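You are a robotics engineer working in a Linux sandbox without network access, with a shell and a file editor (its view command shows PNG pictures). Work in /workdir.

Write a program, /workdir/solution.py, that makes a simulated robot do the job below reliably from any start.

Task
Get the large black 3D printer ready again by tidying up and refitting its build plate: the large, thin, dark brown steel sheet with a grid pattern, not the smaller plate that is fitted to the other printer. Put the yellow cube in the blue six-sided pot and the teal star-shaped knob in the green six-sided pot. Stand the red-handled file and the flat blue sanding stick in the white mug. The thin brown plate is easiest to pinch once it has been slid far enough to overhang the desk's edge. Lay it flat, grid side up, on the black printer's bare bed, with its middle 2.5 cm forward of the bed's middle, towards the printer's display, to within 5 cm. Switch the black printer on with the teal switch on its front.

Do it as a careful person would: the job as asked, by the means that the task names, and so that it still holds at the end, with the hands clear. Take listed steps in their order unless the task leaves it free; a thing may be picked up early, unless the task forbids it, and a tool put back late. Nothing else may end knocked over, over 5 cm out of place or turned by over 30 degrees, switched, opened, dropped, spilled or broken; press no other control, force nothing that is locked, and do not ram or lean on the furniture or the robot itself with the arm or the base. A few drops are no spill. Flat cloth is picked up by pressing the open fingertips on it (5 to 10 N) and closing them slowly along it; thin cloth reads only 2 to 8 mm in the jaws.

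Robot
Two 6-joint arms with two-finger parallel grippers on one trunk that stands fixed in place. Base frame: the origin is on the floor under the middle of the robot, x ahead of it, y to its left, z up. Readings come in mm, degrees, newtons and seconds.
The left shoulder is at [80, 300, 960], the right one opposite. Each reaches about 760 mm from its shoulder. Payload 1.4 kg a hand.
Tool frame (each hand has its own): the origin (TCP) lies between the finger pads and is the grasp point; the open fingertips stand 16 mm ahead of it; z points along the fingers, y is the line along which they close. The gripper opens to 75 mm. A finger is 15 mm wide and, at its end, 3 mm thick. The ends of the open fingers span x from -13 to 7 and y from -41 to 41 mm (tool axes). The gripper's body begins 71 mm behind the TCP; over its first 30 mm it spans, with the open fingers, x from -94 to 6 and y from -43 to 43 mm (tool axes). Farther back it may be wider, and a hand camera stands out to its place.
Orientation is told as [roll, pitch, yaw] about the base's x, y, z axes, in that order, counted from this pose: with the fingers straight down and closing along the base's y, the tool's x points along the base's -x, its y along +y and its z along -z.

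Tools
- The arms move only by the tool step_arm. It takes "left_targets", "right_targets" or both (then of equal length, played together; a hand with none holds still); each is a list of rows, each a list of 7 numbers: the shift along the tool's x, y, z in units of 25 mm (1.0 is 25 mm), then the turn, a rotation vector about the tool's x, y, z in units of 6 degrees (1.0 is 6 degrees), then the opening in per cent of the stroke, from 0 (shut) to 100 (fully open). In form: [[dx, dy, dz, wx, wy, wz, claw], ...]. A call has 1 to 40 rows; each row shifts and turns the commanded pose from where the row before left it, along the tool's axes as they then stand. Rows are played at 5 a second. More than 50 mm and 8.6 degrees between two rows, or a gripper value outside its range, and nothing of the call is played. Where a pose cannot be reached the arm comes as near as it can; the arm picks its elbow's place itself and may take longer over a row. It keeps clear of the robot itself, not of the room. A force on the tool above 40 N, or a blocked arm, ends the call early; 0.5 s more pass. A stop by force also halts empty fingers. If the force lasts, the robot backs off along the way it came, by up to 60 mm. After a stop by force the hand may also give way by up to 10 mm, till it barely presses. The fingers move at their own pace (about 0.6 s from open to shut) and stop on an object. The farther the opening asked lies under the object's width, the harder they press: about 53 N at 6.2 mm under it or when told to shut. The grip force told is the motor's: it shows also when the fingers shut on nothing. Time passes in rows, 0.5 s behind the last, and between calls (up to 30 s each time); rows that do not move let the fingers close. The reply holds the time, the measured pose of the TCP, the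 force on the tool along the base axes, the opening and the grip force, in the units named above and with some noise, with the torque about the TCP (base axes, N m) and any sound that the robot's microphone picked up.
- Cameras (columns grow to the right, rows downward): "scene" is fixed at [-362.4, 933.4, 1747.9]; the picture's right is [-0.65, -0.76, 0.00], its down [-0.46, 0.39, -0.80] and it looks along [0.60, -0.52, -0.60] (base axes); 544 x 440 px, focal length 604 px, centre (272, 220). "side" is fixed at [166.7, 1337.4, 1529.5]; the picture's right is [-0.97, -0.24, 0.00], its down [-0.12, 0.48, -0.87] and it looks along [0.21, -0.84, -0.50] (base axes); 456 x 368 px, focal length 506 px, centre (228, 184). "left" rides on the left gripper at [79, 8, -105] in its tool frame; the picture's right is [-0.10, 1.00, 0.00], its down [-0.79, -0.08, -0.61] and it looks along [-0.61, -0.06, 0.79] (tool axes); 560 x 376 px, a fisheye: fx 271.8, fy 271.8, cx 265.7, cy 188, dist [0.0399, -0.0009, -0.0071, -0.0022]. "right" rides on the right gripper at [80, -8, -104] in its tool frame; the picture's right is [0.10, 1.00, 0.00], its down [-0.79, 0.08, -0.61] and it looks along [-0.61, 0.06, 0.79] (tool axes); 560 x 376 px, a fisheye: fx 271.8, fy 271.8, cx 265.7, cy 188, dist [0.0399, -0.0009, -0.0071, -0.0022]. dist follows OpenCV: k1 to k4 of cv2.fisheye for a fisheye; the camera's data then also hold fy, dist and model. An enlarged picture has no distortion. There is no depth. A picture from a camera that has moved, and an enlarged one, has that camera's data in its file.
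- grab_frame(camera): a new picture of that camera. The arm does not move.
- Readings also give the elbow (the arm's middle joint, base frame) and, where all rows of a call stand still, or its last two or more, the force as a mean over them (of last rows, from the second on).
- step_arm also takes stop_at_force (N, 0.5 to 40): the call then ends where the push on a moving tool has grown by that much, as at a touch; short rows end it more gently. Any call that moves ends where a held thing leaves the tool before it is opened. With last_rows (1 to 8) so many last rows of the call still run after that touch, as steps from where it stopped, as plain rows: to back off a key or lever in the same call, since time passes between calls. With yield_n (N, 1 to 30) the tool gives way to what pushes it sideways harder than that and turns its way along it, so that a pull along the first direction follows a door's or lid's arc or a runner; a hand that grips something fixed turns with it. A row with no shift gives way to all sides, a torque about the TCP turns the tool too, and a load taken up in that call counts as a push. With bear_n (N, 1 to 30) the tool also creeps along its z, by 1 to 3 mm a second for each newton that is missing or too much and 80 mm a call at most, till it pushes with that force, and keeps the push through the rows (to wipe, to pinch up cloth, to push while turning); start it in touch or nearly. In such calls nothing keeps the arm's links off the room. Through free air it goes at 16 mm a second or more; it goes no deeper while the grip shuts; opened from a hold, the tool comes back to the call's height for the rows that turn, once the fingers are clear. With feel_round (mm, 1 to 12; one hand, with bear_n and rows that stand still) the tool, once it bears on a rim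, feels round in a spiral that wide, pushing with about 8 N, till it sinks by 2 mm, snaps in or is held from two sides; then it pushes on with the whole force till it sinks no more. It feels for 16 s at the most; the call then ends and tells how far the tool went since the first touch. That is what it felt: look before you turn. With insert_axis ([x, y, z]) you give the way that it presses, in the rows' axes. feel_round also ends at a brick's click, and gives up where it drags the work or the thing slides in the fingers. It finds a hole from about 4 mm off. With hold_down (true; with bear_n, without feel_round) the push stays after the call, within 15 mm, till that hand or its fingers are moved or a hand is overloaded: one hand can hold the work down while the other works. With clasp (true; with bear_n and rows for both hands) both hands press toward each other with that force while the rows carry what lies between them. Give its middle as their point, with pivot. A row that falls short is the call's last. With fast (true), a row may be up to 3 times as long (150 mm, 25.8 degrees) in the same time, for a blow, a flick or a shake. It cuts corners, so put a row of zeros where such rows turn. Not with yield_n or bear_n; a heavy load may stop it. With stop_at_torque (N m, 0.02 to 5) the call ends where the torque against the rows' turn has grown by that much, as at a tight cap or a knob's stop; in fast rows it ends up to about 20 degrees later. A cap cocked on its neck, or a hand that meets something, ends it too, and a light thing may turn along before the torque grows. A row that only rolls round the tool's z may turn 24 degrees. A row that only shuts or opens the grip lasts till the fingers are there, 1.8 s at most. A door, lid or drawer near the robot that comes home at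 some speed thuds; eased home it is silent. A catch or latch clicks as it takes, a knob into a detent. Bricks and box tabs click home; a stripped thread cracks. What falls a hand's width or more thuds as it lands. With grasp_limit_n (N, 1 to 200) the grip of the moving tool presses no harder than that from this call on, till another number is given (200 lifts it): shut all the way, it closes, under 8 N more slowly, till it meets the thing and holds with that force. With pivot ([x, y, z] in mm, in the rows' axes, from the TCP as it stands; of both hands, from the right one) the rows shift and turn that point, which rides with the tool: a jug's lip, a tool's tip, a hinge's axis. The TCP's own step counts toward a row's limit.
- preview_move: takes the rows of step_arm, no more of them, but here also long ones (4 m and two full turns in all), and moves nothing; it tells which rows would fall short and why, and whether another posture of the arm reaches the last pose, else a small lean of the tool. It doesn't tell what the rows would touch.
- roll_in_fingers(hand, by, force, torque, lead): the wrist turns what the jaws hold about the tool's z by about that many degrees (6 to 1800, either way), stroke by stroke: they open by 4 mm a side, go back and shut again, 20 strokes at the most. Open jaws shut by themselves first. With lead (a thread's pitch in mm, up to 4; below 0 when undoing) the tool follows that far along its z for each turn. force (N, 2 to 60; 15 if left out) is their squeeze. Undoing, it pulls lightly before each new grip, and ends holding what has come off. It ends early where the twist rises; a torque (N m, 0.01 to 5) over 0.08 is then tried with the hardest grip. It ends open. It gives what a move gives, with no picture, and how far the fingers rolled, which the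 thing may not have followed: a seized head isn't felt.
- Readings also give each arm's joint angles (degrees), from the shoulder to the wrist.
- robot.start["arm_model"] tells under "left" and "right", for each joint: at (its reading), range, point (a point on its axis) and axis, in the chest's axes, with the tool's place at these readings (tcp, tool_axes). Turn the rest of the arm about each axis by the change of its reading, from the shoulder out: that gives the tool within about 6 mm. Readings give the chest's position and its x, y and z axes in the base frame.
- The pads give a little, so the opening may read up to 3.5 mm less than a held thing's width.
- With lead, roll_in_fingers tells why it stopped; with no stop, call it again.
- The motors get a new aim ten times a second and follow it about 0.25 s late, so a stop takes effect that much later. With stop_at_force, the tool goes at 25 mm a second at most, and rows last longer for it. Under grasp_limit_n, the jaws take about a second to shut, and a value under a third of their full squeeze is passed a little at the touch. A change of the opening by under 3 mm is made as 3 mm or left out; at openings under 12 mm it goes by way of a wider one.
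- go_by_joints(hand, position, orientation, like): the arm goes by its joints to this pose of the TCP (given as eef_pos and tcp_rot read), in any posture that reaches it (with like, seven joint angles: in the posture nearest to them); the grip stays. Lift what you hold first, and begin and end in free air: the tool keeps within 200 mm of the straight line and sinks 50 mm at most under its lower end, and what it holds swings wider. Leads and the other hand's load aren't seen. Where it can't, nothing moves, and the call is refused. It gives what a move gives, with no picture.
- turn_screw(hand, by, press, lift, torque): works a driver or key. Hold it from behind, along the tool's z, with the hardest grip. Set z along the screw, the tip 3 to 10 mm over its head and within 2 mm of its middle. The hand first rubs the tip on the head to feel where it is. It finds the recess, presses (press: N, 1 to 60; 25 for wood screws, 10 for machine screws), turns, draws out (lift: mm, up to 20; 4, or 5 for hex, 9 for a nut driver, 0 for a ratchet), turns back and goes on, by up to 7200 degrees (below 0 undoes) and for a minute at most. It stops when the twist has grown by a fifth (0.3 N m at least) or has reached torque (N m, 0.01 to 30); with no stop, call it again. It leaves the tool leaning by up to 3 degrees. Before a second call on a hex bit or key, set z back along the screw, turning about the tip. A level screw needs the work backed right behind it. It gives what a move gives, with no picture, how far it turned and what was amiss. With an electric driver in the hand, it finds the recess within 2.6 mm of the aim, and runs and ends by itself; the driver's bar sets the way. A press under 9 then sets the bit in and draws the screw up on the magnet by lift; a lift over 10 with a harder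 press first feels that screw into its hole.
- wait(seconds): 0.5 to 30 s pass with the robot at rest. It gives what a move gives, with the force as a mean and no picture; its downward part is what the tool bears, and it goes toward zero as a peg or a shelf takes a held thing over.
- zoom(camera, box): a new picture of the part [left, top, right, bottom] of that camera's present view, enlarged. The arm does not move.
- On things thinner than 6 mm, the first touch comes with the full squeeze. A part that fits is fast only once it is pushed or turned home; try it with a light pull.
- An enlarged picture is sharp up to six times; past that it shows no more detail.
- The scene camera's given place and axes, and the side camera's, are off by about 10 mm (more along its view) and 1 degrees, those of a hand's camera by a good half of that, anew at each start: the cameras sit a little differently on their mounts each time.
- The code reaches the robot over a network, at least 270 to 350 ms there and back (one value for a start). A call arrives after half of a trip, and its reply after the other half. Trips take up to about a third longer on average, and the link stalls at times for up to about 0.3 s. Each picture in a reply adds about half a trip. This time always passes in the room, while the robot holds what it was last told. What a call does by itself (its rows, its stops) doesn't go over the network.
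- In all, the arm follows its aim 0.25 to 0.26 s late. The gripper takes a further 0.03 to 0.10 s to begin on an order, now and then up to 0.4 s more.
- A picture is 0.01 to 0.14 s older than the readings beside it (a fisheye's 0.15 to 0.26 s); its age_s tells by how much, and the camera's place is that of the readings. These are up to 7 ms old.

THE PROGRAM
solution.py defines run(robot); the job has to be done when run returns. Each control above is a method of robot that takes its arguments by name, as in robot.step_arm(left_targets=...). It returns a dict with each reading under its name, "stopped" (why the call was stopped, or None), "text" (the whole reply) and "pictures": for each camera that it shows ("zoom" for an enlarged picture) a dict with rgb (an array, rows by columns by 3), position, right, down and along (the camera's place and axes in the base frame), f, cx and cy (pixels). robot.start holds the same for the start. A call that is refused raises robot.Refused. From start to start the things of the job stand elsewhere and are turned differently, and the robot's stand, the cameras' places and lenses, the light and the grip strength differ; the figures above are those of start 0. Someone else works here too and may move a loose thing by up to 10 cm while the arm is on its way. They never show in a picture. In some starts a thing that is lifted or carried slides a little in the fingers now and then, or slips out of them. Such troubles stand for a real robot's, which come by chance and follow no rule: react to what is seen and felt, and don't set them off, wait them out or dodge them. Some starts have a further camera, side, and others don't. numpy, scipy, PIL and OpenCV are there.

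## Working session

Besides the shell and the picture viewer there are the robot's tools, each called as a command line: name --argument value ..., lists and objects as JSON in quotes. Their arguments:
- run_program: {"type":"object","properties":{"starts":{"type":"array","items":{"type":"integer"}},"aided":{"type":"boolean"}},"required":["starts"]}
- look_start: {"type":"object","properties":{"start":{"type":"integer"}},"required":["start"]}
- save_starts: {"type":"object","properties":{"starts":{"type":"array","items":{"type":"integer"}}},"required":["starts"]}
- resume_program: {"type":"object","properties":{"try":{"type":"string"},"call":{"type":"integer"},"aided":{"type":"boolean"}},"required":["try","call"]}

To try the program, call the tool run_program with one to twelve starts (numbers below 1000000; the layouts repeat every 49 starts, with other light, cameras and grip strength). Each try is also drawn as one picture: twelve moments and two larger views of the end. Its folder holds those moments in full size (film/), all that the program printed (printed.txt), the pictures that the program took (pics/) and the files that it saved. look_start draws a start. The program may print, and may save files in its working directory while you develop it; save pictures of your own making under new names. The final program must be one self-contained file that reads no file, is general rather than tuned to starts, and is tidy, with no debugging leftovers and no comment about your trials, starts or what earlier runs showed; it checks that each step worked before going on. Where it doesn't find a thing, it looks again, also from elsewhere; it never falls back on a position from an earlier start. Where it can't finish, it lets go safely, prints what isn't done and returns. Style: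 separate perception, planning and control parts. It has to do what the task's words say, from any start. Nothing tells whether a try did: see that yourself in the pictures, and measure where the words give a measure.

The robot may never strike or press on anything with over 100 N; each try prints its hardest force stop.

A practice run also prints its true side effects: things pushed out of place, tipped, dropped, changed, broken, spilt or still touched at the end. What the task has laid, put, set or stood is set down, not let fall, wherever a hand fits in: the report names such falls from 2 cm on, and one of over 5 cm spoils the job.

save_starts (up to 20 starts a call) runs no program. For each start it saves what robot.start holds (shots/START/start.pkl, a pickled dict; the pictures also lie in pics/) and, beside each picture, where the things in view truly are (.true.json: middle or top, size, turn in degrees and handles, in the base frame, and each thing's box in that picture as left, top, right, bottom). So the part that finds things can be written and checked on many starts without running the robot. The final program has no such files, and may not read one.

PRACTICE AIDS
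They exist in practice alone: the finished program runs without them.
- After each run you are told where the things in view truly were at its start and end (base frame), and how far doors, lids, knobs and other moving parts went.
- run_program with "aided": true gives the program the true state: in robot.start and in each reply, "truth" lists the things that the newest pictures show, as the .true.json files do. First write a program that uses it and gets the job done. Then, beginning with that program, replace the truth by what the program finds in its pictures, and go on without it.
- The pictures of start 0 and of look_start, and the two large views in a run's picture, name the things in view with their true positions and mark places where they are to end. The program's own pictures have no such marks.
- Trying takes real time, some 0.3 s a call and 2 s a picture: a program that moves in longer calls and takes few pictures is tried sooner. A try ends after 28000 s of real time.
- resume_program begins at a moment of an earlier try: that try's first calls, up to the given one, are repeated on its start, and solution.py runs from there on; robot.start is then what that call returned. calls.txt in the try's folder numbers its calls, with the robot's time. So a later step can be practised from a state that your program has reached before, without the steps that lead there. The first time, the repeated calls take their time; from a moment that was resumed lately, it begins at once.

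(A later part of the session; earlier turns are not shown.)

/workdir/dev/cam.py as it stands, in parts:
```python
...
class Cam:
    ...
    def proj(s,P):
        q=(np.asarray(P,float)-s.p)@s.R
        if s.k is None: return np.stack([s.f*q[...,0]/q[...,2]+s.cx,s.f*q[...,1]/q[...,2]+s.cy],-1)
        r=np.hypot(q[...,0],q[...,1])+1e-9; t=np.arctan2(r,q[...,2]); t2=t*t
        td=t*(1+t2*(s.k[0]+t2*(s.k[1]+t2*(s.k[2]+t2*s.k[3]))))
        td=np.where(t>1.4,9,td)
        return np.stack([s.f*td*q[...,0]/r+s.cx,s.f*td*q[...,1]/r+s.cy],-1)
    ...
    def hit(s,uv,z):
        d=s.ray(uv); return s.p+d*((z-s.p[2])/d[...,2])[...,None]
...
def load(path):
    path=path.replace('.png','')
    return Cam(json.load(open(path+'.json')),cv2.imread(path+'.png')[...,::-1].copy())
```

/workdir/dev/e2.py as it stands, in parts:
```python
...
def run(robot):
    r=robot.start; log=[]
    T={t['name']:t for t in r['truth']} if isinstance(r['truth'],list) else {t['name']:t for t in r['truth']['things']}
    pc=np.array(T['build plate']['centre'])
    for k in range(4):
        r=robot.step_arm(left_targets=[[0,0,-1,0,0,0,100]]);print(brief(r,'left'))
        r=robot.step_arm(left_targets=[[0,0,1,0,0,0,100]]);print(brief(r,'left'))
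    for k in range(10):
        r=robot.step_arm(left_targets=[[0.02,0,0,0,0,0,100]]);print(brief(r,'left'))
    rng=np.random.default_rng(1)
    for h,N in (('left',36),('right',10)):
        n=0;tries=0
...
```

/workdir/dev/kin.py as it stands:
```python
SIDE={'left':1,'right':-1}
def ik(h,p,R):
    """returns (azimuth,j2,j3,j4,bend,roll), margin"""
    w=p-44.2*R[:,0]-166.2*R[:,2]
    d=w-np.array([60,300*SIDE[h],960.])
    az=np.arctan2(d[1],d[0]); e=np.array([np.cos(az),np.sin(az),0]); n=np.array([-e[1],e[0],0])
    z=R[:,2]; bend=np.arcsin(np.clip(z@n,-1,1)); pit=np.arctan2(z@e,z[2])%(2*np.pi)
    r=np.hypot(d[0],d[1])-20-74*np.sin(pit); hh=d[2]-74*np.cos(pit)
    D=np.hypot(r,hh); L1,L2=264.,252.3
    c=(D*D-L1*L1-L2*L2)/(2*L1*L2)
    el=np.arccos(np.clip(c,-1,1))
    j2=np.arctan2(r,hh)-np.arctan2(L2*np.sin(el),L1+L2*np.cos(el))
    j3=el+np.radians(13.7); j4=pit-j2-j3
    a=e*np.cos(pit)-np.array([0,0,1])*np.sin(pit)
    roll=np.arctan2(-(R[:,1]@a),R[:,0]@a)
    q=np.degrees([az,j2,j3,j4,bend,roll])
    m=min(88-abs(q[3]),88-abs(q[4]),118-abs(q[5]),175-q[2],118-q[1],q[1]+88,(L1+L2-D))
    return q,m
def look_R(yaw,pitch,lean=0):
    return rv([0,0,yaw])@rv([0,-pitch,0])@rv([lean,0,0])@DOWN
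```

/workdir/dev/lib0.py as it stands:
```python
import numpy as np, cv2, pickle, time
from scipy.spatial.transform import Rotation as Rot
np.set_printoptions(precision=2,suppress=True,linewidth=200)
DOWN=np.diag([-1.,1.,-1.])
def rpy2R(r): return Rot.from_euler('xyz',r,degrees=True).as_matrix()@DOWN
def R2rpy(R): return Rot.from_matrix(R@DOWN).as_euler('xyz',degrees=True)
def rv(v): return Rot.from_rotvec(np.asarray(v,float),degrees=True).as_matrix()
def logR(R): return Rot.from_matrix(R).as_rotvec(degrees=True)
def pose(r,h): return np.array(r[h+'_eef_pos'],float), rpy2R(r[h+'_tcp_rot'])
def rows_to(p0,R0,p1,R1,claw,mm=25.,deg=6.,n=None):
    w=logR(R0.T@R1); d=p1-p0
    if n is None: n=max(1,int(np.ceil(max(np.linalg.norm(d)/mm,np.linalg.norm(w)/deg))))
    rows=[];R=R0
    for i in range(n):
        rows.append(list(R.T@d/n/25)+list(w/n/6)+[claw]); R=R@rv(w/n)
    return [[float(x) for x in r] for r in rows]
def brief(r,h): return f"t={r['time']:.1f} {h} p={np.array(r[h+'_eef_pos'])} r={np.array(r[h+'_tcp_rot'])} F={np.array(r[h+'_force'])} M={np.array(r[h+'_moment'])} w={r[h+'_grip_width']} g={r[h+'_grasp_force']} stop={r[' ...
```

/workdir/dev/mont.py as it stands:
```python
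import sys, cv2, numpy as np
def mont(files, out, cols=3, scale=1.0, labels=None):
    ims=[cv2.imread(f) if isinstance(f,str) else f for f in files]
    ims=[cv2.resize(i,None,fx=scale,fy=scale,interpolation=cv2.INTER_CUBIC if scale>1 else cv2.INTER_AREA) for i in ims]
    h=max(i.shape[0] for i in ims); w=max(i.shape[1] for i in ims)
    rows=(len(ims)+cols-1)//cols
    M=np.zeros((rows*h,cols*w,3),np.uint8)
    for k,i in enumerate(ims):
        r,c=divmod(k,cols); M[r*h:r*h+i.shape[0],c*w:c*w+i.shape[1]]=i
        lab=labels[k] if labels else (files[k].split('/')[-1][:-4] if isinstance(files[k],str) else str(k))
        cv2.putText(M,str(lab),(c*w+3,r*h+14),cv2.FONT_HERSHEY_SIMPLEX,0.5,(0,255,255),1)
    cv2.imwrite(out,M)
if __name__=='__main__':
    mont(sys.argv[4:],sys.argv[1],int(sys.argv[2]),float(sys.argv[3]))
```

```bash
cd /workdir; cat > dev/fit1.py <<'E'
import sys,pickle,copy; sys.path.insert(0,'dev')
from cam import *; from mont import mont
from scipy.optimize import least_squares
from scipy.ndimage import map_coordinates
np.set_printoptions(precision=2,suppress=True,linewidth=200)
def wood(rgb):
    x=cv2.GaussianBlur(rgb.astype(np.float32),(0,0),0.7)
    return (x[...,0]-x[...,2])
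def outline(pc,n=40):
    x0,x1,y0,y1=pc[0]-112.5,pc[0]+137.5,pc[1]-150,pc[1]+150
    u=np.linspace(.03,.97,n);P=[];N=[]
    for a,b,nn in (((x0,y0),(x1,y0),(0,-1)),((x0,y1),(x1,y1),(0,1)),((x1,y0),(x1,y1),(1,0)),((x0,y0),(x0,y1),(-1,0))):
        p=np.array(a)+u[:,None]*(np.array(b)-np.array(a))
        if nn==(-1,0): p=p[abs(p[:,1]-pc[1])>55]
        P+=list(p);N+=[nn]*len(p)
    return np.c_[P,np.full(len(P),740.7)],np.c_[N,np.zeros(len(P))]
def edges(c,W,P,N,rad):
    uv=c.proj(P); T=np.cross(N,[0,0,1]); t=c.proj(P+T)-uv; t/=np.linalg.norm(t,axis=1)[:,None]+1e-9
    n=np.c_[t[:,1],-t[:,0]]; n*=np.sign(np.sum(n*(c.proj(P+N)-uv),1))[:,None]
    s=np.arange(-rad-3,rad+3.01,.5)
    S=uv[:,None]+s[None,:,None]*n[:,None]
    v=map_coordinates(W,[S[...,1]-.5,S[...,0]-.5],order=1,cval=np.nan)
    g=np.nan_to_num(v[:,4:]-v[:,:-4]); ss=s[2:-2]
    k=np.argmax(g[:,1:-1],1)+1;i=np.arange(len(P))
    a,b,d=g[i,k-1],g[i,k],g[i,k+1]
    off=ss[k]+.5*np.clip(.5*(a-d)/(a-2*b+d-1e-9),-1,1)
    ok=(b>25)&(np.hypot(uv[:,0]-c.cx,uv[:,1]-c.cy)<290)
    return (uv+off[:,None]*n)[ok],n[ok],P[ok]
def moved(c,x):
    d=copy.copy(c);d.p=c.p+x[:3];d.R=Rot.from_rotvec(x[3:],degrees=True).as_matrix()@c.R;return d
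def fit(c,pc,x=None):
    W=wood(c.rgb);P,N=outline(pc);x=np.zeros(6) if x is None else x
    for rad,fs in ((25,5),(15,2),(8,1),(4,.5),(2,.5)):
        q,n,Q=edges(moved(c,x),W,P,N,rad)
        f=lambda x:np.r_[np.sum((moved(c,x).proj(Q)-q)*n,1),x[:3]/40,x[3:]/10]
        r=least_squares(f,x,loss='cauchy',f_scale=fs);x=r.x
    e=f(x)[:-6]; g=abs(e)<1
    return x,(q[g],n[g],Q[g]),e[g].std(),np.sqrt(np.diag(np.linalg.inv(r.jac.T@r.jac)))*.3
if __name__=='__main__':
  for run in sys.argv[1:]:
    am,T,log=pickle.load(open(run+'/calib.pkl','rb'));pc=np.array(T['build plate']['centre']);out=[]
    for h,r,pic in log:
        c=Cam(pic);x,obs,sd,unc=fit(c,pc)
        R=Rot.from_euler('xyz',r[h+'_tcp_rot'],degrees=True).as_matrix()@np.diag([-1,1,-1.]);p=np.array(r[h+'_eef_pos'])
        dR=Rot.from_rotvec(x[3:],degrees=True).as_matrix()
        dp=c.p+x[:3]+dR@(p-c.p)-p
        if len(out)%3==0: print(h,len(obs[0]),round(sd,2),'tcp err',dp,'rot base',x[3:],'tool',R.T@x[3:],'unc',unc[:3].max().round(1),unc[3:].max().round(2))
        out.append((h,r,{k:v for k,v in pic.items() if k!='rgb'},x,obs,unc))
    pickle.dump((am,out),open(run+'/obs.pkl','wb'))
E
python3 dev/fit1.py runs/005_start0 runs/005_start8
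```

```text
left 129 0.1 tcp err [-1.22  1.25  2.98] rot base [ 0.45 -2.08 -2.04] tool [-0.54 -2.    2.1 ] unc 0.5 0.07
left 109 0.13 tcp err [-1.69 -1.33  0.95] rot base [ 0.   -1.96 -1.96] tool [-0.11 -1.75  2.15] unc 1.2 0.15
left 65 0.16 tcp err [-73.9  -88.94 -25.15] rot base [ 29.12 -23.9   -3.51] tool [-24.27  26.08  12.74] unc 6.4 1.2
left 108 0.08 tcp err [-0.1   0.5   2.22] rot base [ 0.03 -2.38 -2.15] tool [-1.52 -2.07  1.92] unc 0.7 0.11
left 121 0.14 tcp err [1.28 1.36 4.4 ] rot base [-0.05 -3.12 -1.62] tool [-2.62 -0.84  2.17] unc 0.5 0.09
left 76 0.12 tcp err [-4.19 -0.34  3.89] rot base [ 0.38 -1.63 -1.96] tool [ 1.02 -0.51  2.31] unc 1.2 0.17
left 113 0.1 tcp err [-3.07 -2.46  2.84] rot base [ 0.1  -1.11 -1.89] tool [ 0.82 -0.58  1.96] unc 0.9 0.13
left 119 0.11 tcp err [1.07 2.33 3.49] rot base [ 0.53 -3.22 -1.92] tool [-2.49 -1.42  2.48] unc 0.9 0.08
left 109 0.1 tcp err [-5.22 -2.08  2.96] rot base [ 1.1  -2.08 -1.76] tool [ 0.77 -0.7   2.75] unc 0.8 0.11
left 104 0.15 tcp err [-3.99 -3.21  4.33] rot base [ 0.22 -1.01 -2.23] tool [ 0.8  -0.15  2.31] unc 1.0 0.13
left 117 0.14 tcp err [-5.69 -0.31  5.76] rot base [ 1.17 -2.11 -2.09] tool [0.84 0.19 3.07] unc 1.2 0.15
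left 81 0.14 tcp err [-1.37 -0.77  8.04] rot base [ 1.14 -2.98 -1.87] tool [-2.94 -0.4   2.22] unc 3.7 0.68
right 94 0.13 tcp err [  8.9  -10.17 -16.97] rot base [-2.49 -1.7   0.7 ] tool [ 1.64 -2.13 -1.53] unc 2.1 0.34
right 123 0.16 tcp err [11.7  -9.41 -8.05] rot base [-3.17 -1.9   0.81] tool [ 2.35 -2.04 -2.14] unc 0.7 0.09
right 120 0.13 tcp err [  8.53  -7.22 -13.8 ] rot base [-3.   -1.85  0.64] tool [ 2.4  -1.82 -1.92] unc 0.9 0.13
right 97 0.13 tcp err [  8.32 -10.36 -15.29] rot base [-2.44 -1.42  1.32] tool [ 1.7  -2.25 -1.33] unc 1.0 0.15
left 129 0.13 tcp err [4.29 0.52 1.01] rot base [ 0.08 -4.42  2.48] tool [-1.1  -4.28 -2.49] unc 0.6 0.1
left 130 0.15 tcp err [ 3.73 -3.48  6.22] rot base [-2.09 -3.54  2.56] tool [ 2.79 -2.53 -3.05] unc 0.6 0.08
left 123 0.14 tcp err [ 2.45 -3.85  1.3 ] rot base [-1.02 -4.18  2.68] tool [-2.92 -3.7  -1.85] unc 0.5 0.07
left 107 0.11 tcp err [-0.53 -1.94  3.82] rot base [-1.08 -4.48  2.56] tool [-4.09 -2.3  -2.41] unc 0.6 0.09
left 83 0.14 tcp err [-3.27 -6.78  5.04] rot base [-2.07 -4.37  2.36] tool [-4.26 -1.89 -2.68] unc 0.9 0.11
left 127 0.16 tcp err [-1.61 -2.95  4.63] rot base [-1.17 -4.17  2.24] tool [-4.39 -1.25 -1.74] unc 0.7 0.09
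left 109 0.11 tcp err [ 0.91 -6.    1.43] rot base [-1.17 -4.35  2.44] tool [-3.26 -3.21 -2.3 ] unc 0.6 0.09
left 102 0.15 tcp err [-1.57 -6.29 -2.31] rot base [-2.6  -5.01  1.86] tool [-2.25 -3.66 -4.1 ] unc 1.4 0.2
left 117 0.17 tcp err [-1.87 -3.16  1.42] rot base [-1.59 -4.5   2.6 ] tool [-4.31 -1.79 -2.77] unc 0.8 0.11
left 67 0.14 tcp err [1.32 5.89 6.78] rot base [-0.49 -3.12  2.49] tool [ 3.23  0.02 -2.39] unc 6.0 0.79
left 58 0.13 tcp err [0.03 5.46 6.15] rot base [ 0.7  -1.64  2.36] tool [ 2.46 -1.23 -1.07] unc 6.2 1.2
left 71 0.13 tcp err [1.22 6.81 2.61] rot base [-0.29 -3.44  2.46] tool [ 3.55 -0.06 -2.31] unc 0.7 0.11
right 96 0.13 tcp err [  7.77  -5.7  -10.14] rot base [-2.73  1.94 -0.73] tool [2.34 1.63 1.9 ] unc 1.1 0.1
right 81 0.15 tcp err [ 1.88 -3.84 -7.11] rot base [-2.57  1.51 -0.68] tool [0.53 2.9  0.78] unc 1.2 0.12
right 107 0.12 tcp err [ 12.   -10.08 -13.22] rot base [-3.18  1.29 -0.75] tool [ 3.45 -0.2   0.59] unc 1.2 0.14
right 120 0.09 tcp err [ 2.   -1.64 -6.6 ] rot base [-1.94  2.33 -0.75] tool [0.86 2.42 1.78] unc 0.7 0.09
```

```bash
cd /workdir; cat > dev/fit2.py <<'E'
import sys,pickle,copy; sys.path.insert(0,'dev')
from cam import *
from scipy.optimize import least_squares
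np.set_printoptions(precision=2,suppress=True,linewidth=200)
J=[0,1,3,4,5,6]
def chain(m,q):
    R=np.eye(3);t=np.zeros(3);pts=[];ax=[]
    for j in J:
        a=np.array(m['axis'][j]);a/=np.linalg.norm(a);p=np.array(m['point'][j])
        pts.append(R@p+t+[0,0,960]);ax.append(R@a)
        Rj=Rot.from_rotvec(a*(q[j]-m['at'][j]),degrees=True).as_matrix()
        t=R@(p-Rj@p)+t;R=R@Rj
    return np.array(pts),np.array(ax),R@np.array(m['tcp'])+t+[0,0,960]
def grav(pts,ax,tcp):
    cs=[(pts[1]+pts[2])/2,(pts[2]+pts[3])/2,pts[3]*.3+pts[4]*.7,pts[5],pts[5]*.6+tcp*.4];ms=[1.3,1.0,.45,.4,.7]
    return np.array([sum(m*ax[j]@np.cross((c-pts[j])/1000,[0,0,-9.8]) for k,(c,m) in enumerate(zip(cs,ms)) if k+1>=j) for j in range(6)])
def model(x,pts,ax,tau,c,Rt,mode):
    dq=x[:6]+x[12:18]*tau*mode[0]+x[18:24]*np.tanh(tau/.05)*mode[1]
    p=c.p+Rt@x[6:9];R=Rot.from_rotvec(Rt@x[9:12],degrees=True).as_matrix()@c.R
    for j in range(5,-1,-1):
        Q=Rot.from_rotvec(ax[j]*dq[j],degrees=True).as_matrix();p=pts[j]+Q@(p-pts[j]);R=Q@R
    Q=Rot.from_rotvec(x[27:30]*mode[2],degrees=True).as_matrix();p=pts[0]+Q@(p-pts[0])+x[24:27]*[1,1,mode[3]];R=Q@R
    d=copy.copy(c);d.p=p;d.R=R;return d
if __name__=='__main__':
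 for run in sys.argv[1:]:
  am,out=pickle.load(open(run+'/obs.pkl','rb'))
  for hand in ('left','right'):
    D=[]
    for h,r,pic,x,obs,unc in out:
        if h!=hand or unc[:3].max()>1.5 or abs(x[3:]).max()>8: continue
        pts,ax,tcp=chain(am[h],r[h+'_joint angles'])
        Rt=Rot.from_euler('xyz',r[h+'_tcp_rot'],degrees=True).as_matrix()@np.diag([-1,1,-1.])
        D.append((pts,ax,grav(pts,ax,tcp),Cam(pic),Rt,obs,x))
    for mode in ((0,0,0,0),(1,0,0,0),(1,1,0,0),(1,0,0,1),(1,1,1,1)):
        def f(x):
            e=[np.sum((model(x,*d[:5],mode).proj(d[5][2])-d[5][0])*d[5][1],1) for d in D]
            return np.r_[np.concatenate(e),x*.3]
        r=least_squares(f,np.zeros(30));x=r.x
        E=np.array([np.r_[model(x,*d[:5],mode).p-d[3].p-d[6][:3],Rot.from_matrix(model(x,*d[:5],mode).R@d[3].R.T).as_rotvec(degrees=True)-d[6][3:]] for d in D])
        print(hand,len(D),mode,'px %.2f'%r.fun[:-30].std(),'pose rms',E.std(0));print('   q',x[:6],'cam',x[6:12],'k',x[12:18],'b',x[18:24],'base',x[24:30])
E
python3 dev/fit2.py runs/005_start0 runs/005_start8
```

```text
left 30 (0, 0, 0, 0) px 0.74 pose rms [1.11 1.44 1.11 0.21 0.13 0.18]
   q [-0.27  0.24 -0.37 -1.04 -0.69 -2.03] cam [ 3.03 -0.15 -3.24 -0.83 -0.4   0.26] k [-0.  0.  0. -0.  0. -0.] b [0. 0. 0. 0. 0. 0.] base [-3.39 -0.22  0.    0.    0.    0.  ]
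left 30 (1, 0, 0, 0) px 0.60 pose rms [1.32 1.57 1.21 0.23 0.24 0.15]
   q [-0.19 -1.53  0.55 -1.65 -0.64 -1.25] cam [ 2.31  1.26 -3.71 -0.82 -0.24  0.94] k [ 0.    0.1   0.1  -0.02  0.3   0.7 ] b [ 0. -0. -0.  0. -0.  0.] base [-0.26 -0.53  0.    0.    0.    0.  ]
left 30 (1, 1, 0, 0) px 0.57 pose rms [1.39 1.5  1.16 0.22 0.25 0.15]
   q [-0.25 -0.71  0.25 -1.89 -0.69 -2.08] cam [ 2.52 -0.6  -3.93 -0.87 -0.25  0.19] k [-0.    0.09  0.11 -0.11 -0.29 -6.84] b [ 0.   -0.71  0.25  0.18  0.12  0.54] base [-0.54 -0.56  0.    0.    0.    0.  ]
left 30 (1, 0, 0, 1) px 0.59 pose rms [1.4  1.62 1.32 0.24 0.27 0.15]
   q [-0.18 -1.67  0.71 -1.32 -0.64 -1.4 ] cam [ 2.27  0.91 -5.94 -0.82 -0.27  0.78] k [-0.    0.1   0.03 -0.1  -0.09  0.88] b [-0. -0.  0.  0. -0. -0.] base [ 0.15 -0.56 -3.89  0.    0.    0.  ]
left 30 (1, 1, 1, 1) px 0.48 pose rms [0.88 0.91 0.62 0.11 0.14 0.16]
   q [-0.15  0.14 -0.18 -1.57 -0.73 -2.12] cam [ 1.44 -0.31 -2.84 -0.8   0.01  0.14] k [ 0.    0.06  0.07  0.1   0.43 -9.07] b [ 0.    0.14 -0.18  0.26  0.08  0.76] base [-4.54 -0.69 -2.79 -0.   -1.27  0.15]
right 8 (0, 0, 0, 0) px 0.61 pose rms [2.75 4.02 2.12 0.56 0.3  0.29]
   q [ 0.33  1.31 -0.63  1.35  1.22 -3.04] cam [-2.35 -0.25 -1.36  0.64 -1.67  1.26] k [-0.  0. -0.  0.  0.  0.] b [0. 0. 0. 0. 0. 0.] base [7.94 4.06 0.   0.   0.   0.  ]
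right 8 (1, 0, 0, 0) px 0.52 pose rms [1.82 3.25 1.17 0.44 0.2  0.18]
   q [ 0.45 -0.7  -1.39  1.21  1.48 -2.65] cam [-5.98  0.22  5.72  0.54 -1.02  1.23] k [0.   0.06 0.24 0.81 1.34 5.38] b [-0.  0. -0. -0.  0. -0.] base [7.05 3.51 0.   0.   0.   0.  ]
right 8 (1, 1, 0, 0) px 0.46 pose rms [1.24 2.82 1.28 0.4  0.17 0.11]
   q [ 0.74 -0.09 -0.61  0.01  1.47 -1.77] cam [-5.44  0.34  1.88  0.53 -0.88  0.66] k [-0.    0.01  0.39  0.67  0.14 11.4 ] b [ 0.   -0.09 -0.61  0.05  0.45 -0.38] base [9.38 1.32 0.   0.   0.   0.  ]
right 8 (1, 0, 0, 1) px 0.50 pose rms [1.97 3.34 1.23 0.45 0.21 0.19]
   q [ 0.42 -0.01 -2.07  0.75  1.47 -2.55] cam [-5.75 -0.15  7.48  0.51 -1.02  1.13] k [0.   0.04 0.39 0.64 1.53 5.74] b [-0.  0. -0. -0. -0.  0.] base [6.01 2.31 6.59 0.   0.   0.  ]
right 8 (1, 1, 1, 1) px 0.31 pose rms [0.89 1.11 1.25 0.15 0.14 0.07]
   q [ 0.51  0.2  -1.32 -0.49  0.9  -1.39] cam [-8.87  0.4   0.44  0.38 -0.26  0.82] k [-0.   -0.    0.86 -0.2   0.1   6.69] b [-0.    0.2  -1.32 -0.45  0.59 -0.41] base [ 9.97 -1.45  5.64 -0.5  -1.27  0.51]
left 30 (0, 0, 0, 0) px 0.70 pose rms [1.18 1.78 1.31 0.27 0.16 0.2 ]
   q [-0.23 -0.16 -0.14 -3.24 -0.56  1.07] cam [-1.57 -4.56  2.24 -0.54 -0.93 -1.3 ] k [-0. -0.  0.  0.  0.  0.] b [0. 0. 0. 0. 0. 0.] base [-12.86   2.01   0.     0.     0.     0.  ]
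left 30 (1, 0, 0, 0) px 0.55 pose rms [1.21 1.48 1.35 0.22 0.24 0.14]
   q [-0.16 -2.01  1.43 -4.   -0.53  1.48] cam [-2.81 -3.04  1.58 -0.41 -0.7  -0.94] k [-0.    0.1   0.01  0.07  0.05  1.97] b [ 0. -0. -0. -0.  0. -0.] base [-9.65  2.36  0.    0.    0.    0.  ]
left 30 (1, 1, 0, 0) px 0.50 pose rms [1.17 1.39 1.32 0.21 0.22 0.14]
   q [-0.25 -0.92  0.69 -1.74 -0.54  2.13] cam [-2.89 -1.25  1.84 -0.4  -0.68 -0.19] k [-0.    0.09 -0.02  0.17 -0.37 -3.75] b [ 0.   -0.92  0.69 -2.23  0.12  0.44] base [-10.31   1.71   0.     0.     0.     0.  ]
left 30 (1, 0, 0, 1) px 0.52 pose rms [1.27 1.62 1.22 0.24 0.22 0.16]
   q [-0.19 -1.95  1.54 -4.59 -0.53  1.94] cam [-2.86 -2.07  5.93 -0.42 -0.6  -0.46] k [-0.    0.1   0.08  0.27  0.89  0.96] b [ 0. -0.  0.  0. -0.  0.] base [-10.01   2.29   7.25   0.     0.     0.  ]
left 30 (1, 1, 1, 1) px 0.46 pose rms [1.02 0.98 0.88 0.12 0.17 0.15]
   q [-0.14 -0.35  0.56 -2.74 -0.53  2.1 ] cam [-3.71 -1.12  6.17 -0.36 -0.41 -0.23] k [-0.    0.07 -0.    0.47  0.75 -4.  ] b [ 0.   -0.35  0.56 -1.59  0.1   0.38] base [-13.18   1.43   4.93   0.07  -0.76   0.13]
right 9 (0, 0, 0, 0) px 0.51 pose rms [1.16 2.19 1.05 0.23 0.11 0.19]
   q [ 0.19  0.65  0.57  2.68 -0.19  2.99] cam [-0.51  1.06  0.56  0.24 -0.8  -2.17] k [ 0. -0.  0.  0.  0. -0.] b [0. 0. 0. 0. 0. 0.] base [16.11 -0.9   0.    0.    0.    0.  ]
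right 9 (1, 0, 0, 0) px 0.42 pose rms [1.67 1.98 0.97 0.25 0.17 0.1 ]
   q [-0.16  0.37  1.97  1.77 -0.11  2.86] cam [-0.22  1.24 -3.85  0.21 -0.82 -2.2 ] k [-0.    0.03 -0.09  0.1  -0.83  5.59] b [-0. -0.  0. -0.  0.  0.] base [13.85  2.16  0.    0.    0.    0.  ]
right 9 (1, 1, 0, 0) px 0.40 pose rms [1.46 1.73 0.88 0.23 0.13 0.08]
   q [-0.11 -0.09  1.31  0.93 -0.1   2.72] cam [-0.72  1.1  -1.93  0.18 -0.81 -2.06] k [-0.    0.04 -0.17  0.15  0.11  4.5 ] b [-0.   -0.09  1.31  0.99 -0.2  -0.02] base [14.45  2.61  0.    0.    0.    0.  ]
right 9 (1, 0, 0, 1) px 0.41 pose rms [1.65 1.71 0.86 0.23 0.18 0.12]
   q [-0.15 -0.46  2.43  2.07 -0.1   2.86] cam [-0.77  1.38 -5.04  0.23 -0.78 -2.19] k [-0.    0.05 -0.15  0.09 -0.99  5.7 ] b [ 0.  0.  0. -0. -0.  0.] base [14.56  3.04 -5.81  0.    0.    0.  ]
right 9 (1, 1, 1, 1) px 0.31 pose rms [1.38 0.78 1.   0.16 0.21 0.08]
   q [ 0.01  0.83  2.2   0.37 -0.45  2.59] cam [-3.3   1.91  1.06  0.2  -0.31 -1.7 ] k [-0.    0.05 -0.65  0.96  1.34 -1.03] b [ 0.    0.83  2.2   1.47 -0.19  0.2 ] base [13.63 -0.71 -4.33  1.25 -1.77  0.01]
```

```bash
cd /workdir; cat > dev/fr.py <<'E'
import re,sys
exec(open('dev/lib0.py').read()); exec(open('dev/kin.py').read())
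for run in sys.argv[1:]:
    am,T,log=pickle.load(open(run+'/calib.pkl','rb'))
    L=[l for l in open(run+'/printed.txt') if l.startswith('[')]
    prev=None;rows=[]
    for l,(h,r,pic) in zip(L,log):
        if h!='left': break
        v=re.findall(r'\[([^\]]*)\]',l); p=np.array(v[0].split(),float);R=rpy2R(np.array(v[1].split(),float))
        pm,Rm=pose(r,h)
        if prev is None: pc,Rc=p,R
        else:
            p0,R0=prev; pc=pc+Rc@R0.T@(p-p0); Rc=Rc@R0.T@R
            qc=ik(h,pc,Rc)[0]; qm=ik(h,pm,Rm)[0]
            w=logR(R0.T@R); qb=ik(h,p0+(p-p0)*.85,R0@rv(w*.85))[0]
            rows.append(np.r_[qc-qm,ik(h,p,R)[0]-qb])
        prev=(pm,Rm)
    A=np.array(rows)
    for j in range(6):
        a=A[A[:,6+j]>1.0,j];b=A[A[:,6+j]<-1.0,j]
        print(j,'+',a.mean().round(2),a.std().round(2),len(a),'-',b.mean().round(2),b.std().round(2),len(b),'d',((a.mean()-b.mean())/2).round(2))
E
python3 dev/fr.py runs/005_start0 runs/005_start8
```

```text
0 + 0.28 0.19 13 - -0.06 0.19 12 d 0.17
1 + 0.64 0.22 18 - -0.28 0.2 13 d 0.46
2 + 0.11 0.15 15 - -0.66 0.34 15 d 0.39
3 + 0.63 0.31 15 - 0.16 0.2 13 d 0.24
4 + 0.14 0.25 10 - -0.52 0.19 11 d 0.33
5 + 0.42 0.32 17 - -0.08 0.2 14 d 0.25
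0 + 0.26 0.25 12 - -0.08 0.25 13 d 0.17
1 + 1.12 0.31 12 - 0.07 0.26 13 d 0.53
2 + -0.06 0.23 18 - -1.2 0.5 11 d 0.57
3 + 0.7 0.31 11 - 0.01 0.21 20 d 0.34
4 + 0.28 0.15 9 - -0.38 0.14 10 d 0.33
5 + 0.45 0.37 16 - -0.19 0.18 16 d 0.32
```

```bash
cd /workdir; cat > dev/e3.py <<'E'
def go(robot,r,h,p1,R1,claw=100,**k):
    p,R=pose(r,h)
    rows=rows_to(p,R,np.array(p1,float),R1,claw,mm=40,deg=8)
    for i in range(0,len(rows),40): r=robot.step_arm(**{h+'_targets':rows[i:i+40]},**k)
    return r
def zoomat(robot,cam,P,size):
    c=robot.start['pictures'][cam]; q=np.array(P)-c['position']; z=q@c['along']
    u=c['f']*(q@c['right'])/z+c['cx']; v=c['f']*(q@c['down'])/z+c['cy']; s=c['f']*size/z/2
    H,W=c['rgb'].shape[:2]
    try: robot.zoom(camera=cam,box=[int(max(0,u-s*1.23)),int(max(0,v-s)),int(min(W,u+s*1.23)),int(min(H,v+s))])
    except robot.Refused as e: print('refused',e)
def run(robot):
    r=robot.start
    T={t['name']:t for t in r['truth']}
    sw=np.array(T['portal printer power switch']['centre'])
    for yaw in (-50,40):
        r=go(robot,r,'left',[350,480,900],look_R(yaw,0))
        for cam in('scene','side'): zoomat(robot,cam,[370,480,1020],380)
        print(brief(r,'left'))
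    r=go(robot,r,'left',[330,560,960],look_R(30,0))
    r=go(robot,r,'right',[220,-520,1000],look_R(-30,0))
    for cam in('scene','side'):
        zoomat(robot,cam,sw+[230,-130,60],520); zoomat(robot,cam,sw+[230,-130,300],900)
    r=go(robot,r,'right',sw*[1,1,0]+[-70,-130,1020],look_R(0,35),0)
    robot.grab_frame(camera='right')
    r=go(robot,r,'right',sw*[1,1,0]+[-50,-60,930],look_R(0,20),0)
    robot.grab_frame(camera='right')
    r=go(robot,r,'left',[480,420,960],look_R(10,25),0)
    robot.grab_frame(camera='left')
    for w in (100,50,0):
        r=go(robot,r,'left',[480,620,880],look_R(20,10),w); r=robot.wait(seconds=1); print(brief(r,'left'))
        robot.grab_frame(camera='left')
    for t in r.get('truth',[])+robot.start['truth']:
        if t['name'] in('mug','printed plant pot') and t.get('box'):
            zoomat(robot,'side',t['centre'],150)
E
cat dev/lib0.py dev/kin.py dev/e3.py > solution.py
```

```text
(no output)
```

run_program --starts '[0]' --aided true

```text
start 0: the program ran to its end; ended at 33 s after 27 calls; force stops 0; side effects: none; picture: runs/006_start0/film.png
truly, at the start (base frame, mm): test cube middle [505.0, 253.0, 754.0], turned -90.0 degrees; printed plant pot middle [388.0, 392.0, 768.0], turned -175.0 degrees; printed star knob middle [505.0, 183.0, 753.0], turned -90.0 degrees; printed plant pot middle [485.0, 533.0, 768.0], turned -100.0 degrees; hand file middle [385.0, 198.0, 747.0], turned -90.0 degrees; mug middle [690.0, 475.0, 787.0], turned -96.0 degrees; sanding stick middle [440.0, 203.0, 745.0], turned -90.0 degrees; build plate middle [438.0, 173.0, 746.0], turned -90.0 degrees; portal printer bed compartment top [678.0, -290.0, 885.0], turned -90.0 degrees; portal printer power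 switch middle [405.0, -158.0, 794.0], slid to 0.0 (shut 0.0, open 14.0); portal printer print button middle [411.0, -345.0, 796.0], slid to -0.0 (shut 0.0, open 3.0); portal printer heat button middle [411.0, -385.0, 796.0], slid to -0.0 (shut 0.0, open 3.0); portal printer level button middle [411.0, -425.0, 796.0], slid to -0.0 (shut 0.0, open 3.0); portal printer bed middle [690.0, -290.0, 875.0], slid to -70.0 (shut -70.0, open 90.0); middle desk unit top drawer middle [528.0, 232.0, 627.0], slid to 0.0 (shut 0.0, open 400.0); filament spool middle [475.0, -668.0, 858.0], turned -172.0 degrees
truly, at the end (base frame, mm): test cube middle [505.0, 253.0, 754.0], turned -90.0 degrees; printed plant pot middle [388.0, 392.0, 768.0], turned -175.0 degrees; printed star knob middle [505.0, 183.0, 753.0], turned -90.0 degrees; printed plant pot middle [485.0, 533.0, 768.0], turned -100.0 degrees; hand file middle [385.0, 198.0, 747.0], turned -90.0 degrees; mug middle [690.0, 475.0, 787.0], turned -96.0 degrees; sanding stick middle [440.0, 203.0, 745.0], turned -90.0 degrees; build plate middle [438.0, 173.0, 746.0], turned -90.0 degrees; portal printer bed compartment top [678.0, -290.0, 885.0], turned -90.0 degrees; portal printer power switch middle [405.0, -158.0, 794.0], slid to 0.0 (shut 0.0, open 14.0); portal printer print button middle [411.0, -345.0, 796.0], slid to -0.0 (shut 0.0, open 3.0); portal printer heat button middle [411.0, -385.0, 796.0], slid to -0.0 (shut 0.0, open 3.0); portal printer level button middle [411.0, -425.0, 796.0], slid to -0.0 (shut 0.0, open 3.0); left desk unit top drawer middle [528.0, 600.0, 627.0], slid to 0.0 (shut 0.0, open 400.0); portal printer bed middle [690.0, -290.0, 875.0], slid to -70.0 (shut -70.0, open 90.0);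 left desk unit fourth drawer middle [528.0, 600.0, 525.0], slid to 0.0 (shut 0.0, open 400.0)
truly, parts that move: portal printer power switch slides from 0 (shut) to 14 (open) mm: 0 at the start, 0 to 0 on the way, 0 at the end; portal printer print button slides from 0 (shut) to 3 (open) mm: -0 at the start, -0 to -0 on the way, -0 at the end; portal printer heat button slides from 0 (shut) to 3 (open) mm: -0 at the start, -0 to -0 on the way, -0 at the end; portal printer level button slides from 0 (shut) to 3 (open) mm: -0 at the start, -0 to -0 on the way, -0 at the end; portal printer bed slides from -70 (shut) to 90 (open) mm: -70 at the start, -70 to -70 on the way, -70 at the end; middle desk unit top drawer slides from 0 (shut) to 400 (open) mm: 0 at the start, 0 to 0 on the way, 0 at the end; left desk unit top drawer slides from 0 (shut) to 400 (open) mm: 0 at the start, 0 to 0 on the way, 0 at the end; portal printer gantry slides from 0 (shut) to 250 (open) mm: 250 at the start, 250 to 250 on the way, 250 at the end
t=2.1 left p=[350.6 480.7 897.3] r=[  0.    0.6 -49.7] F=[-0.9  0.2 -0.3] M=[ 0.06 -0.02  0.06] w=75.0 g=0.0 stop=None
t=6.4 left p=[349.3 478.5 903.3] r=[-0.4 -0.3 39.1] F=[0.6 0.3 0.8] M=[-0.04  0.01 -0.01] w=75.0 g=0.1 stop=None
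t=24.2 left p=[475.8 594.5 878.7] r=[ -1.  -10.7  19.4] F=[ 4.1  2.1 -2.2] M=[-0.09  0.03  0.  ] w=74.4 g=0.1 stop=None
t=28.1 left p=[478.5 597.1 897.2] r=[ -0.3 -13.   19.2] F=[-2.3 -1.4  0.8] M=[ 0.   -0.11  0.02] w=37.6 g=0.2 stop=None
t=32.0 left p=[477.8 597.4 893.8] r=[ -0.4 -12.5  19.3] F=[-2.1 -2.3  0.7] M=[-0.04 -0.07 -0.01] w=0.0 g=41.3 stop=None
```

```bash
cd /workdir; ls runs/006_start0/pics/*.png
```

```text
runs/006_start0/pics/000_left.png
runs/006_start0/pics/000_right.png
runs/006_start0/pics/000_scene.png
runs/006_start0/pics/000_side.png
runs/006_start0/pics/002_zoom.png
runs/006_start0/pics/003_zoom.png
runs/006_start0/pics/006_zoom.png
runs/006_start0/pics/007_zoom.png
runs/006_start0/pics/010_zoom.png
runs/006_start0/pics/012_zoom.png
runs/006_start0/pics/013_zoom.png
runs/006_start0/pics/014_zoom.png
runs/006_start0/pics/016_right.png
runs/006_start0/pics/019_right.png
runs/006_start0/pics/021_left.png
runs/006_start0/pics/025_left.png
runs/006_start0/pics/029_left.png
runs/006_start0/pics/032_left.png
```

```bash
cd /workdir; ls -l --time-style=full-iso dev/e2.py dev/fit1.py runs/005_start0 runs/005_start8 runs/006_start0 | cut -c30-; R=runs/006_start0/pics; python3 dev/mont.py v/a.png 3 1.1 $R/002_zoom.png $R/003_zoom.png $R/006_zoom.png $R/007_zoom.png $R/010_zoom.png $R/012_zoom.png $R/013_zoom.png $R/016_right.png $R/019_right.png
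```

```text
 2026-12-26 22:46:03.198053578 +0000 dev/e2.py
 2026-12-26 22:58:13.802783070 +0000 dev/fit1.py



5194 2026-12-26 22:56:18.630568008 +0000 calib.pkl
3020 1970-01-01 00:00:00.000000000 +0000 calls.txt
4096 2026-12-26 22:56:48.826569112 +0000 film
2869 1970-01-01 00:00:00.000000000 +0000 film.png
6741 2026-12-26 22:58:15.007943969 +0000 obs.pkl
4096 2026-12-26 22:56:18.602274257 +0000 pics
3582 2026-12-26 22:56:18.606568007 +0000 printed.txt
4261 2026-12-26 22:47:17.520766118 +0000 solution.py



5321 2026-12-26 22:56:50.342569167 +0000 calib.pkl
3020 1970-01-01 00:00:00.000000000 +0000 calls.txt
4096 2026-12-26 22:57:19.106570219 +0000 film
1055 1970-01-01 00:00:00.000000000 +0000 film.png
3820 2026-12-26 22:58:15.847296588 +0000 obs.pkl
4096 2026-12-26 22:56:50.321451906 +0000 pics
3550 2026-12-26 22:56:50.326569167 +0000 printed.txt
4261 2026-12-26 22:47:12.423569092 +0000 solution.py



465 1970-01-01 00:00:00.000000000 +0000 calls.txt
096 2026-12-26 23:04:56.426586933 +0000 film
346 1970-01-01 00:00:00.000000000 +0000 film.png
096 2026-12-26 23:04:41.367530690 +0000 pics
592 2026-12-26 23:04:38.297653323 +0000 printed.txt
869 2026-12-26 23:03:05.658414354 +0000 solution.py
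```

View /workdir/v/a.png

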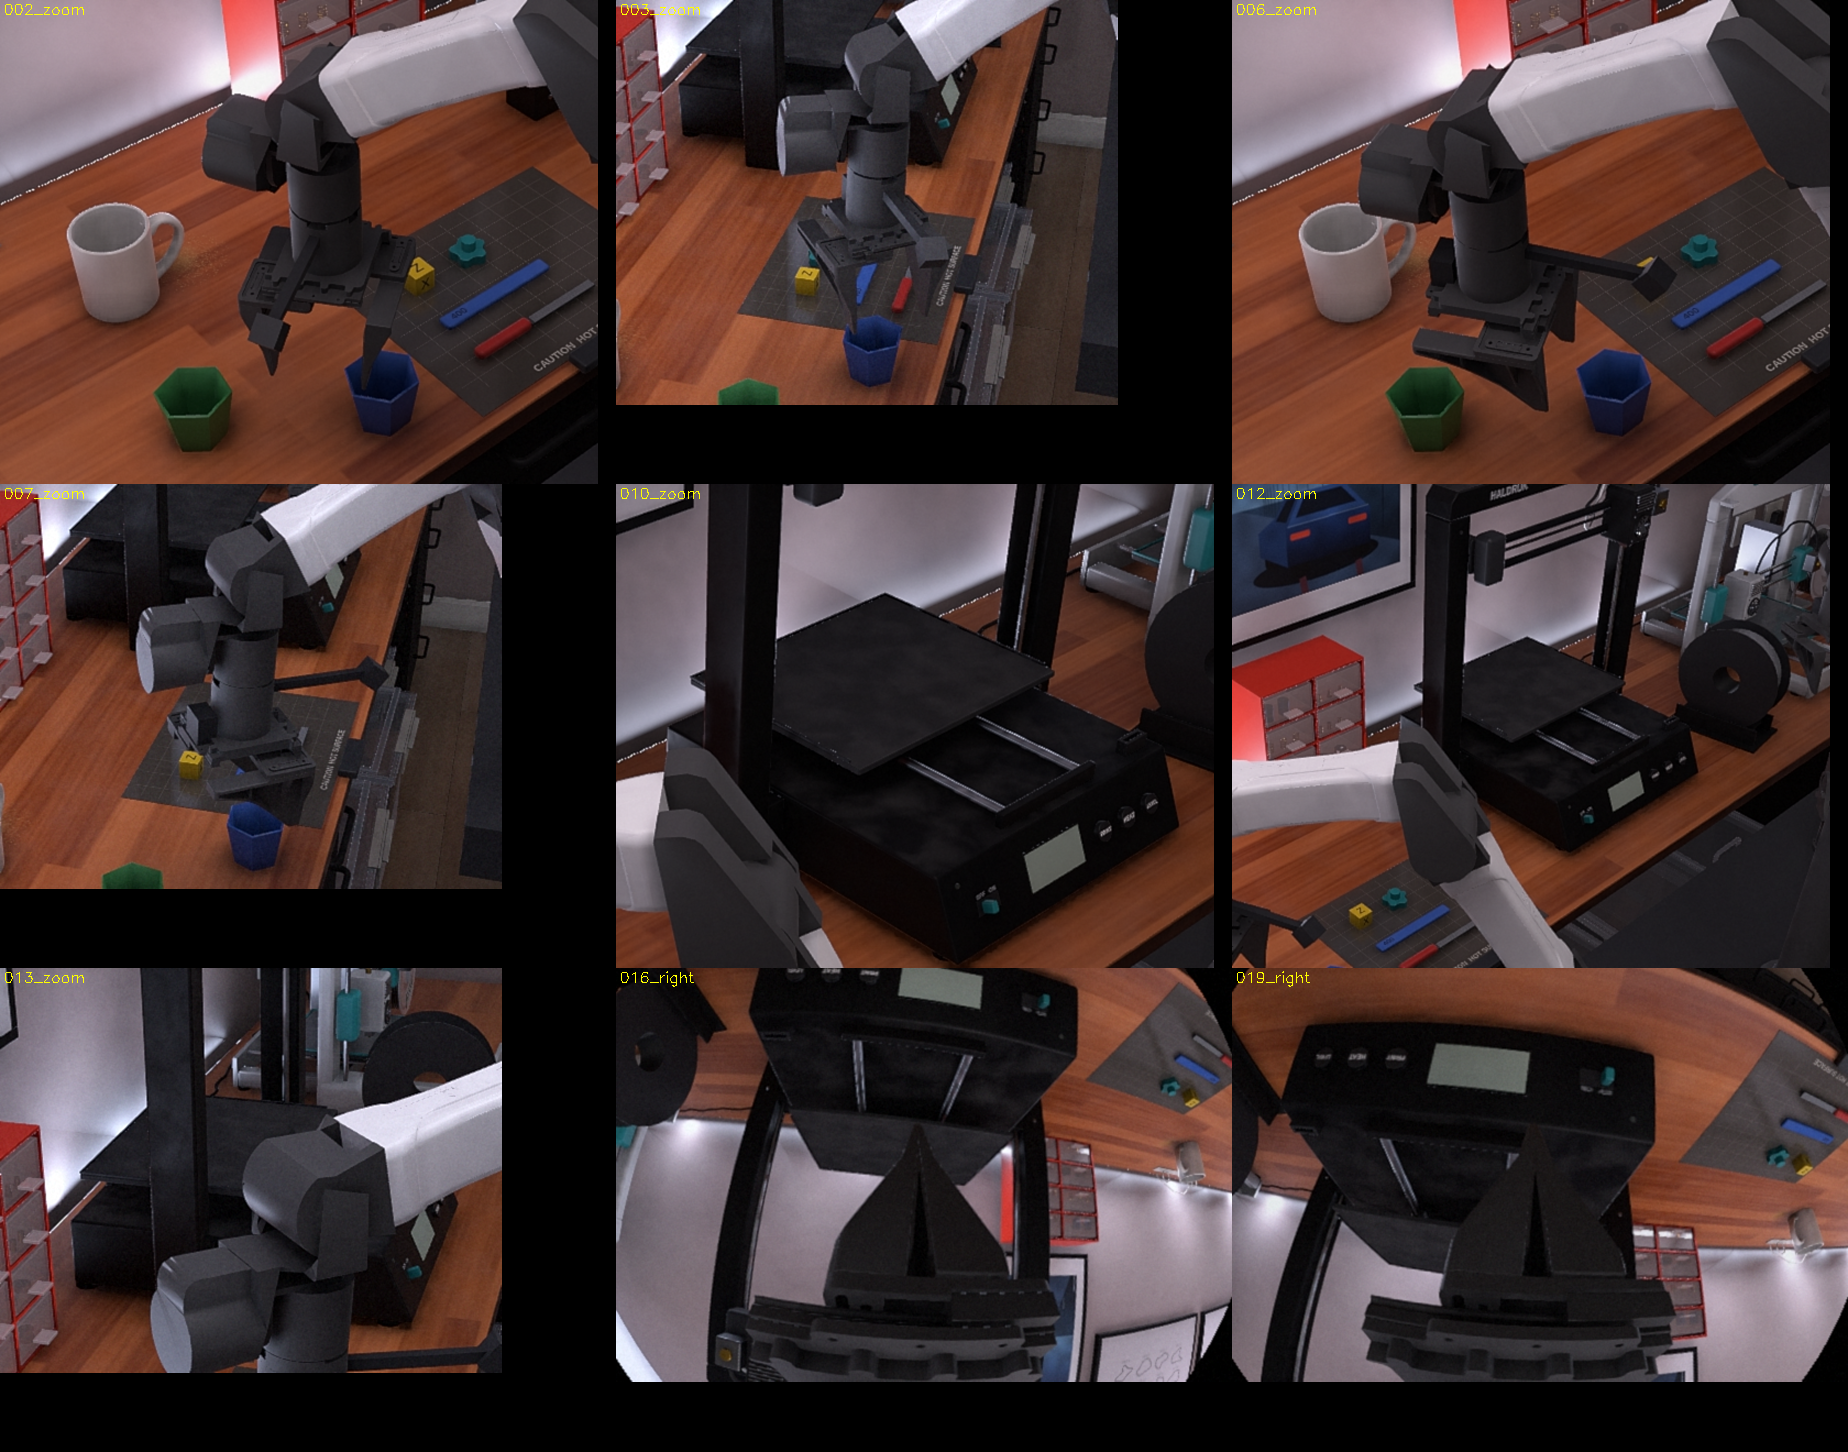

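```bash
cd /workdir; cat > dev/pr.py <<'E'
import sys; sys.path.insert(0,'dev')
from cam import *; from fit1 import moved; from mont import mont
from scipy.optimize import least_squares
np.set_printoptions(precision=0,suppress=True,linewidth=200)
c=load('runs/006_start0/pics/010_zoom')
m=lambda u,v:np.array([u-616,v-484])/1.1
K=[([403,-158,795],m(991,907)),([408,-345,798],m(1106,831)),([408,-385,798],m(1129,818)),([408,-425,798],m(1152,804))]
bed=np.array([m(860,770),m(1052,672),m(885,594),m(692,678)])
r=least_squares(lambda x:np.r_[np.concatenate([moved(c,x).proj(np.array(P,float))-uv for P,uv in K]),x[:3]/15,x[3:]],np.zeros(6))
c=moved(c,r.x);print(r.x,r.fun)
print('bed',c.hit(bed,885))
for z in(820,830,840): print(z,c.hit(np.array([m(940,873),m(1160,735),m(997,812),m(1093,762),m(905,762),m(978,718)]),z))
print('foot',c.hit(np.array([m(957,962),m(1179,825),m(778,835)]),748))
c0=load('shots/0/pics/000_scene');c0=moved(c0,r.x)
print('upright foot',c0.hit(np.array([[460,316],[478,327],[496,316]])/1.6,740))
print('cabinet',c0.hit(np.array([[272,315],[312,338]])/1.6,740))
for z in (940,960,980):print(c0.hit(np.array([[260,190],[298,213],[402,175],[362,153]])/1.6,z))
R='runs/006_start0/pics/'
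g=lambda f:(255*(cv2.imread(R+f)/255.)**.6).astype(np.uint8)
mont([g('021_left.png'),g('025_left.png'),g('029_left.png'),g('032_left.png')],'v/a.png',2,1.6)
E
python3 dev/pr.py
```

```text
[-1. -2. -1.  0.  0. -0.] [ 0. -0. -0.  1.  0. -0.  0. -0. -0. -0. -0.  0.  0. -0.]
bed [[ 564. -134.  885.]
 [ 567. -439.  885.]
 [ 818. -444.  885.]
 [ 814. -135.  885.]]
820 [[ 452. -135.  820.]
 [ 468. -516.  820.]
 [ 485. -261.  820.]
 [ 481. -415.  820.]
 [ 614. -263.  820.]
 [ 624. -395.  820.]]
830 [[ 443. -123.  830.]
 [ 459. -501.  830.]
 [ 476. -248.  830.]
 [ 472. -400.  830.]
 [ 603. -250.  830.]
 [ 613. -380.  830.]]
840 [[ 434. -112.  840.]
 [ 450. -485.  840.]
 [ 467. -235.  840.]
 [ 463. -386.  840.]
 [ 593. -237.  840.]
 [ 603. -366.  840.]]
foot [[ 404. -116.  748.]
 [ 404. -483.  748.]
 [ 678. -140.  748.]]
upright foot [[688. -42. 740.]
 [642. -44. 740.]
 [645. -91. 740.]]
cabinet [[915. 212. 740.]
 [809. 199. 740.]]
[[999. 158. 940.]
 [886. 154. 940.]
 [878. -69. 940.]
 [998. -69. 940.]]
[[965. 177. 960.]
 [855. 174. 960.]
 [848. -44. 960.]
 [964. -44. 960.]]
[[931. 196. 980.]
 [824. 193. 980.]
 [817. -19. 980.]
 [931. -20. 980.]]
```

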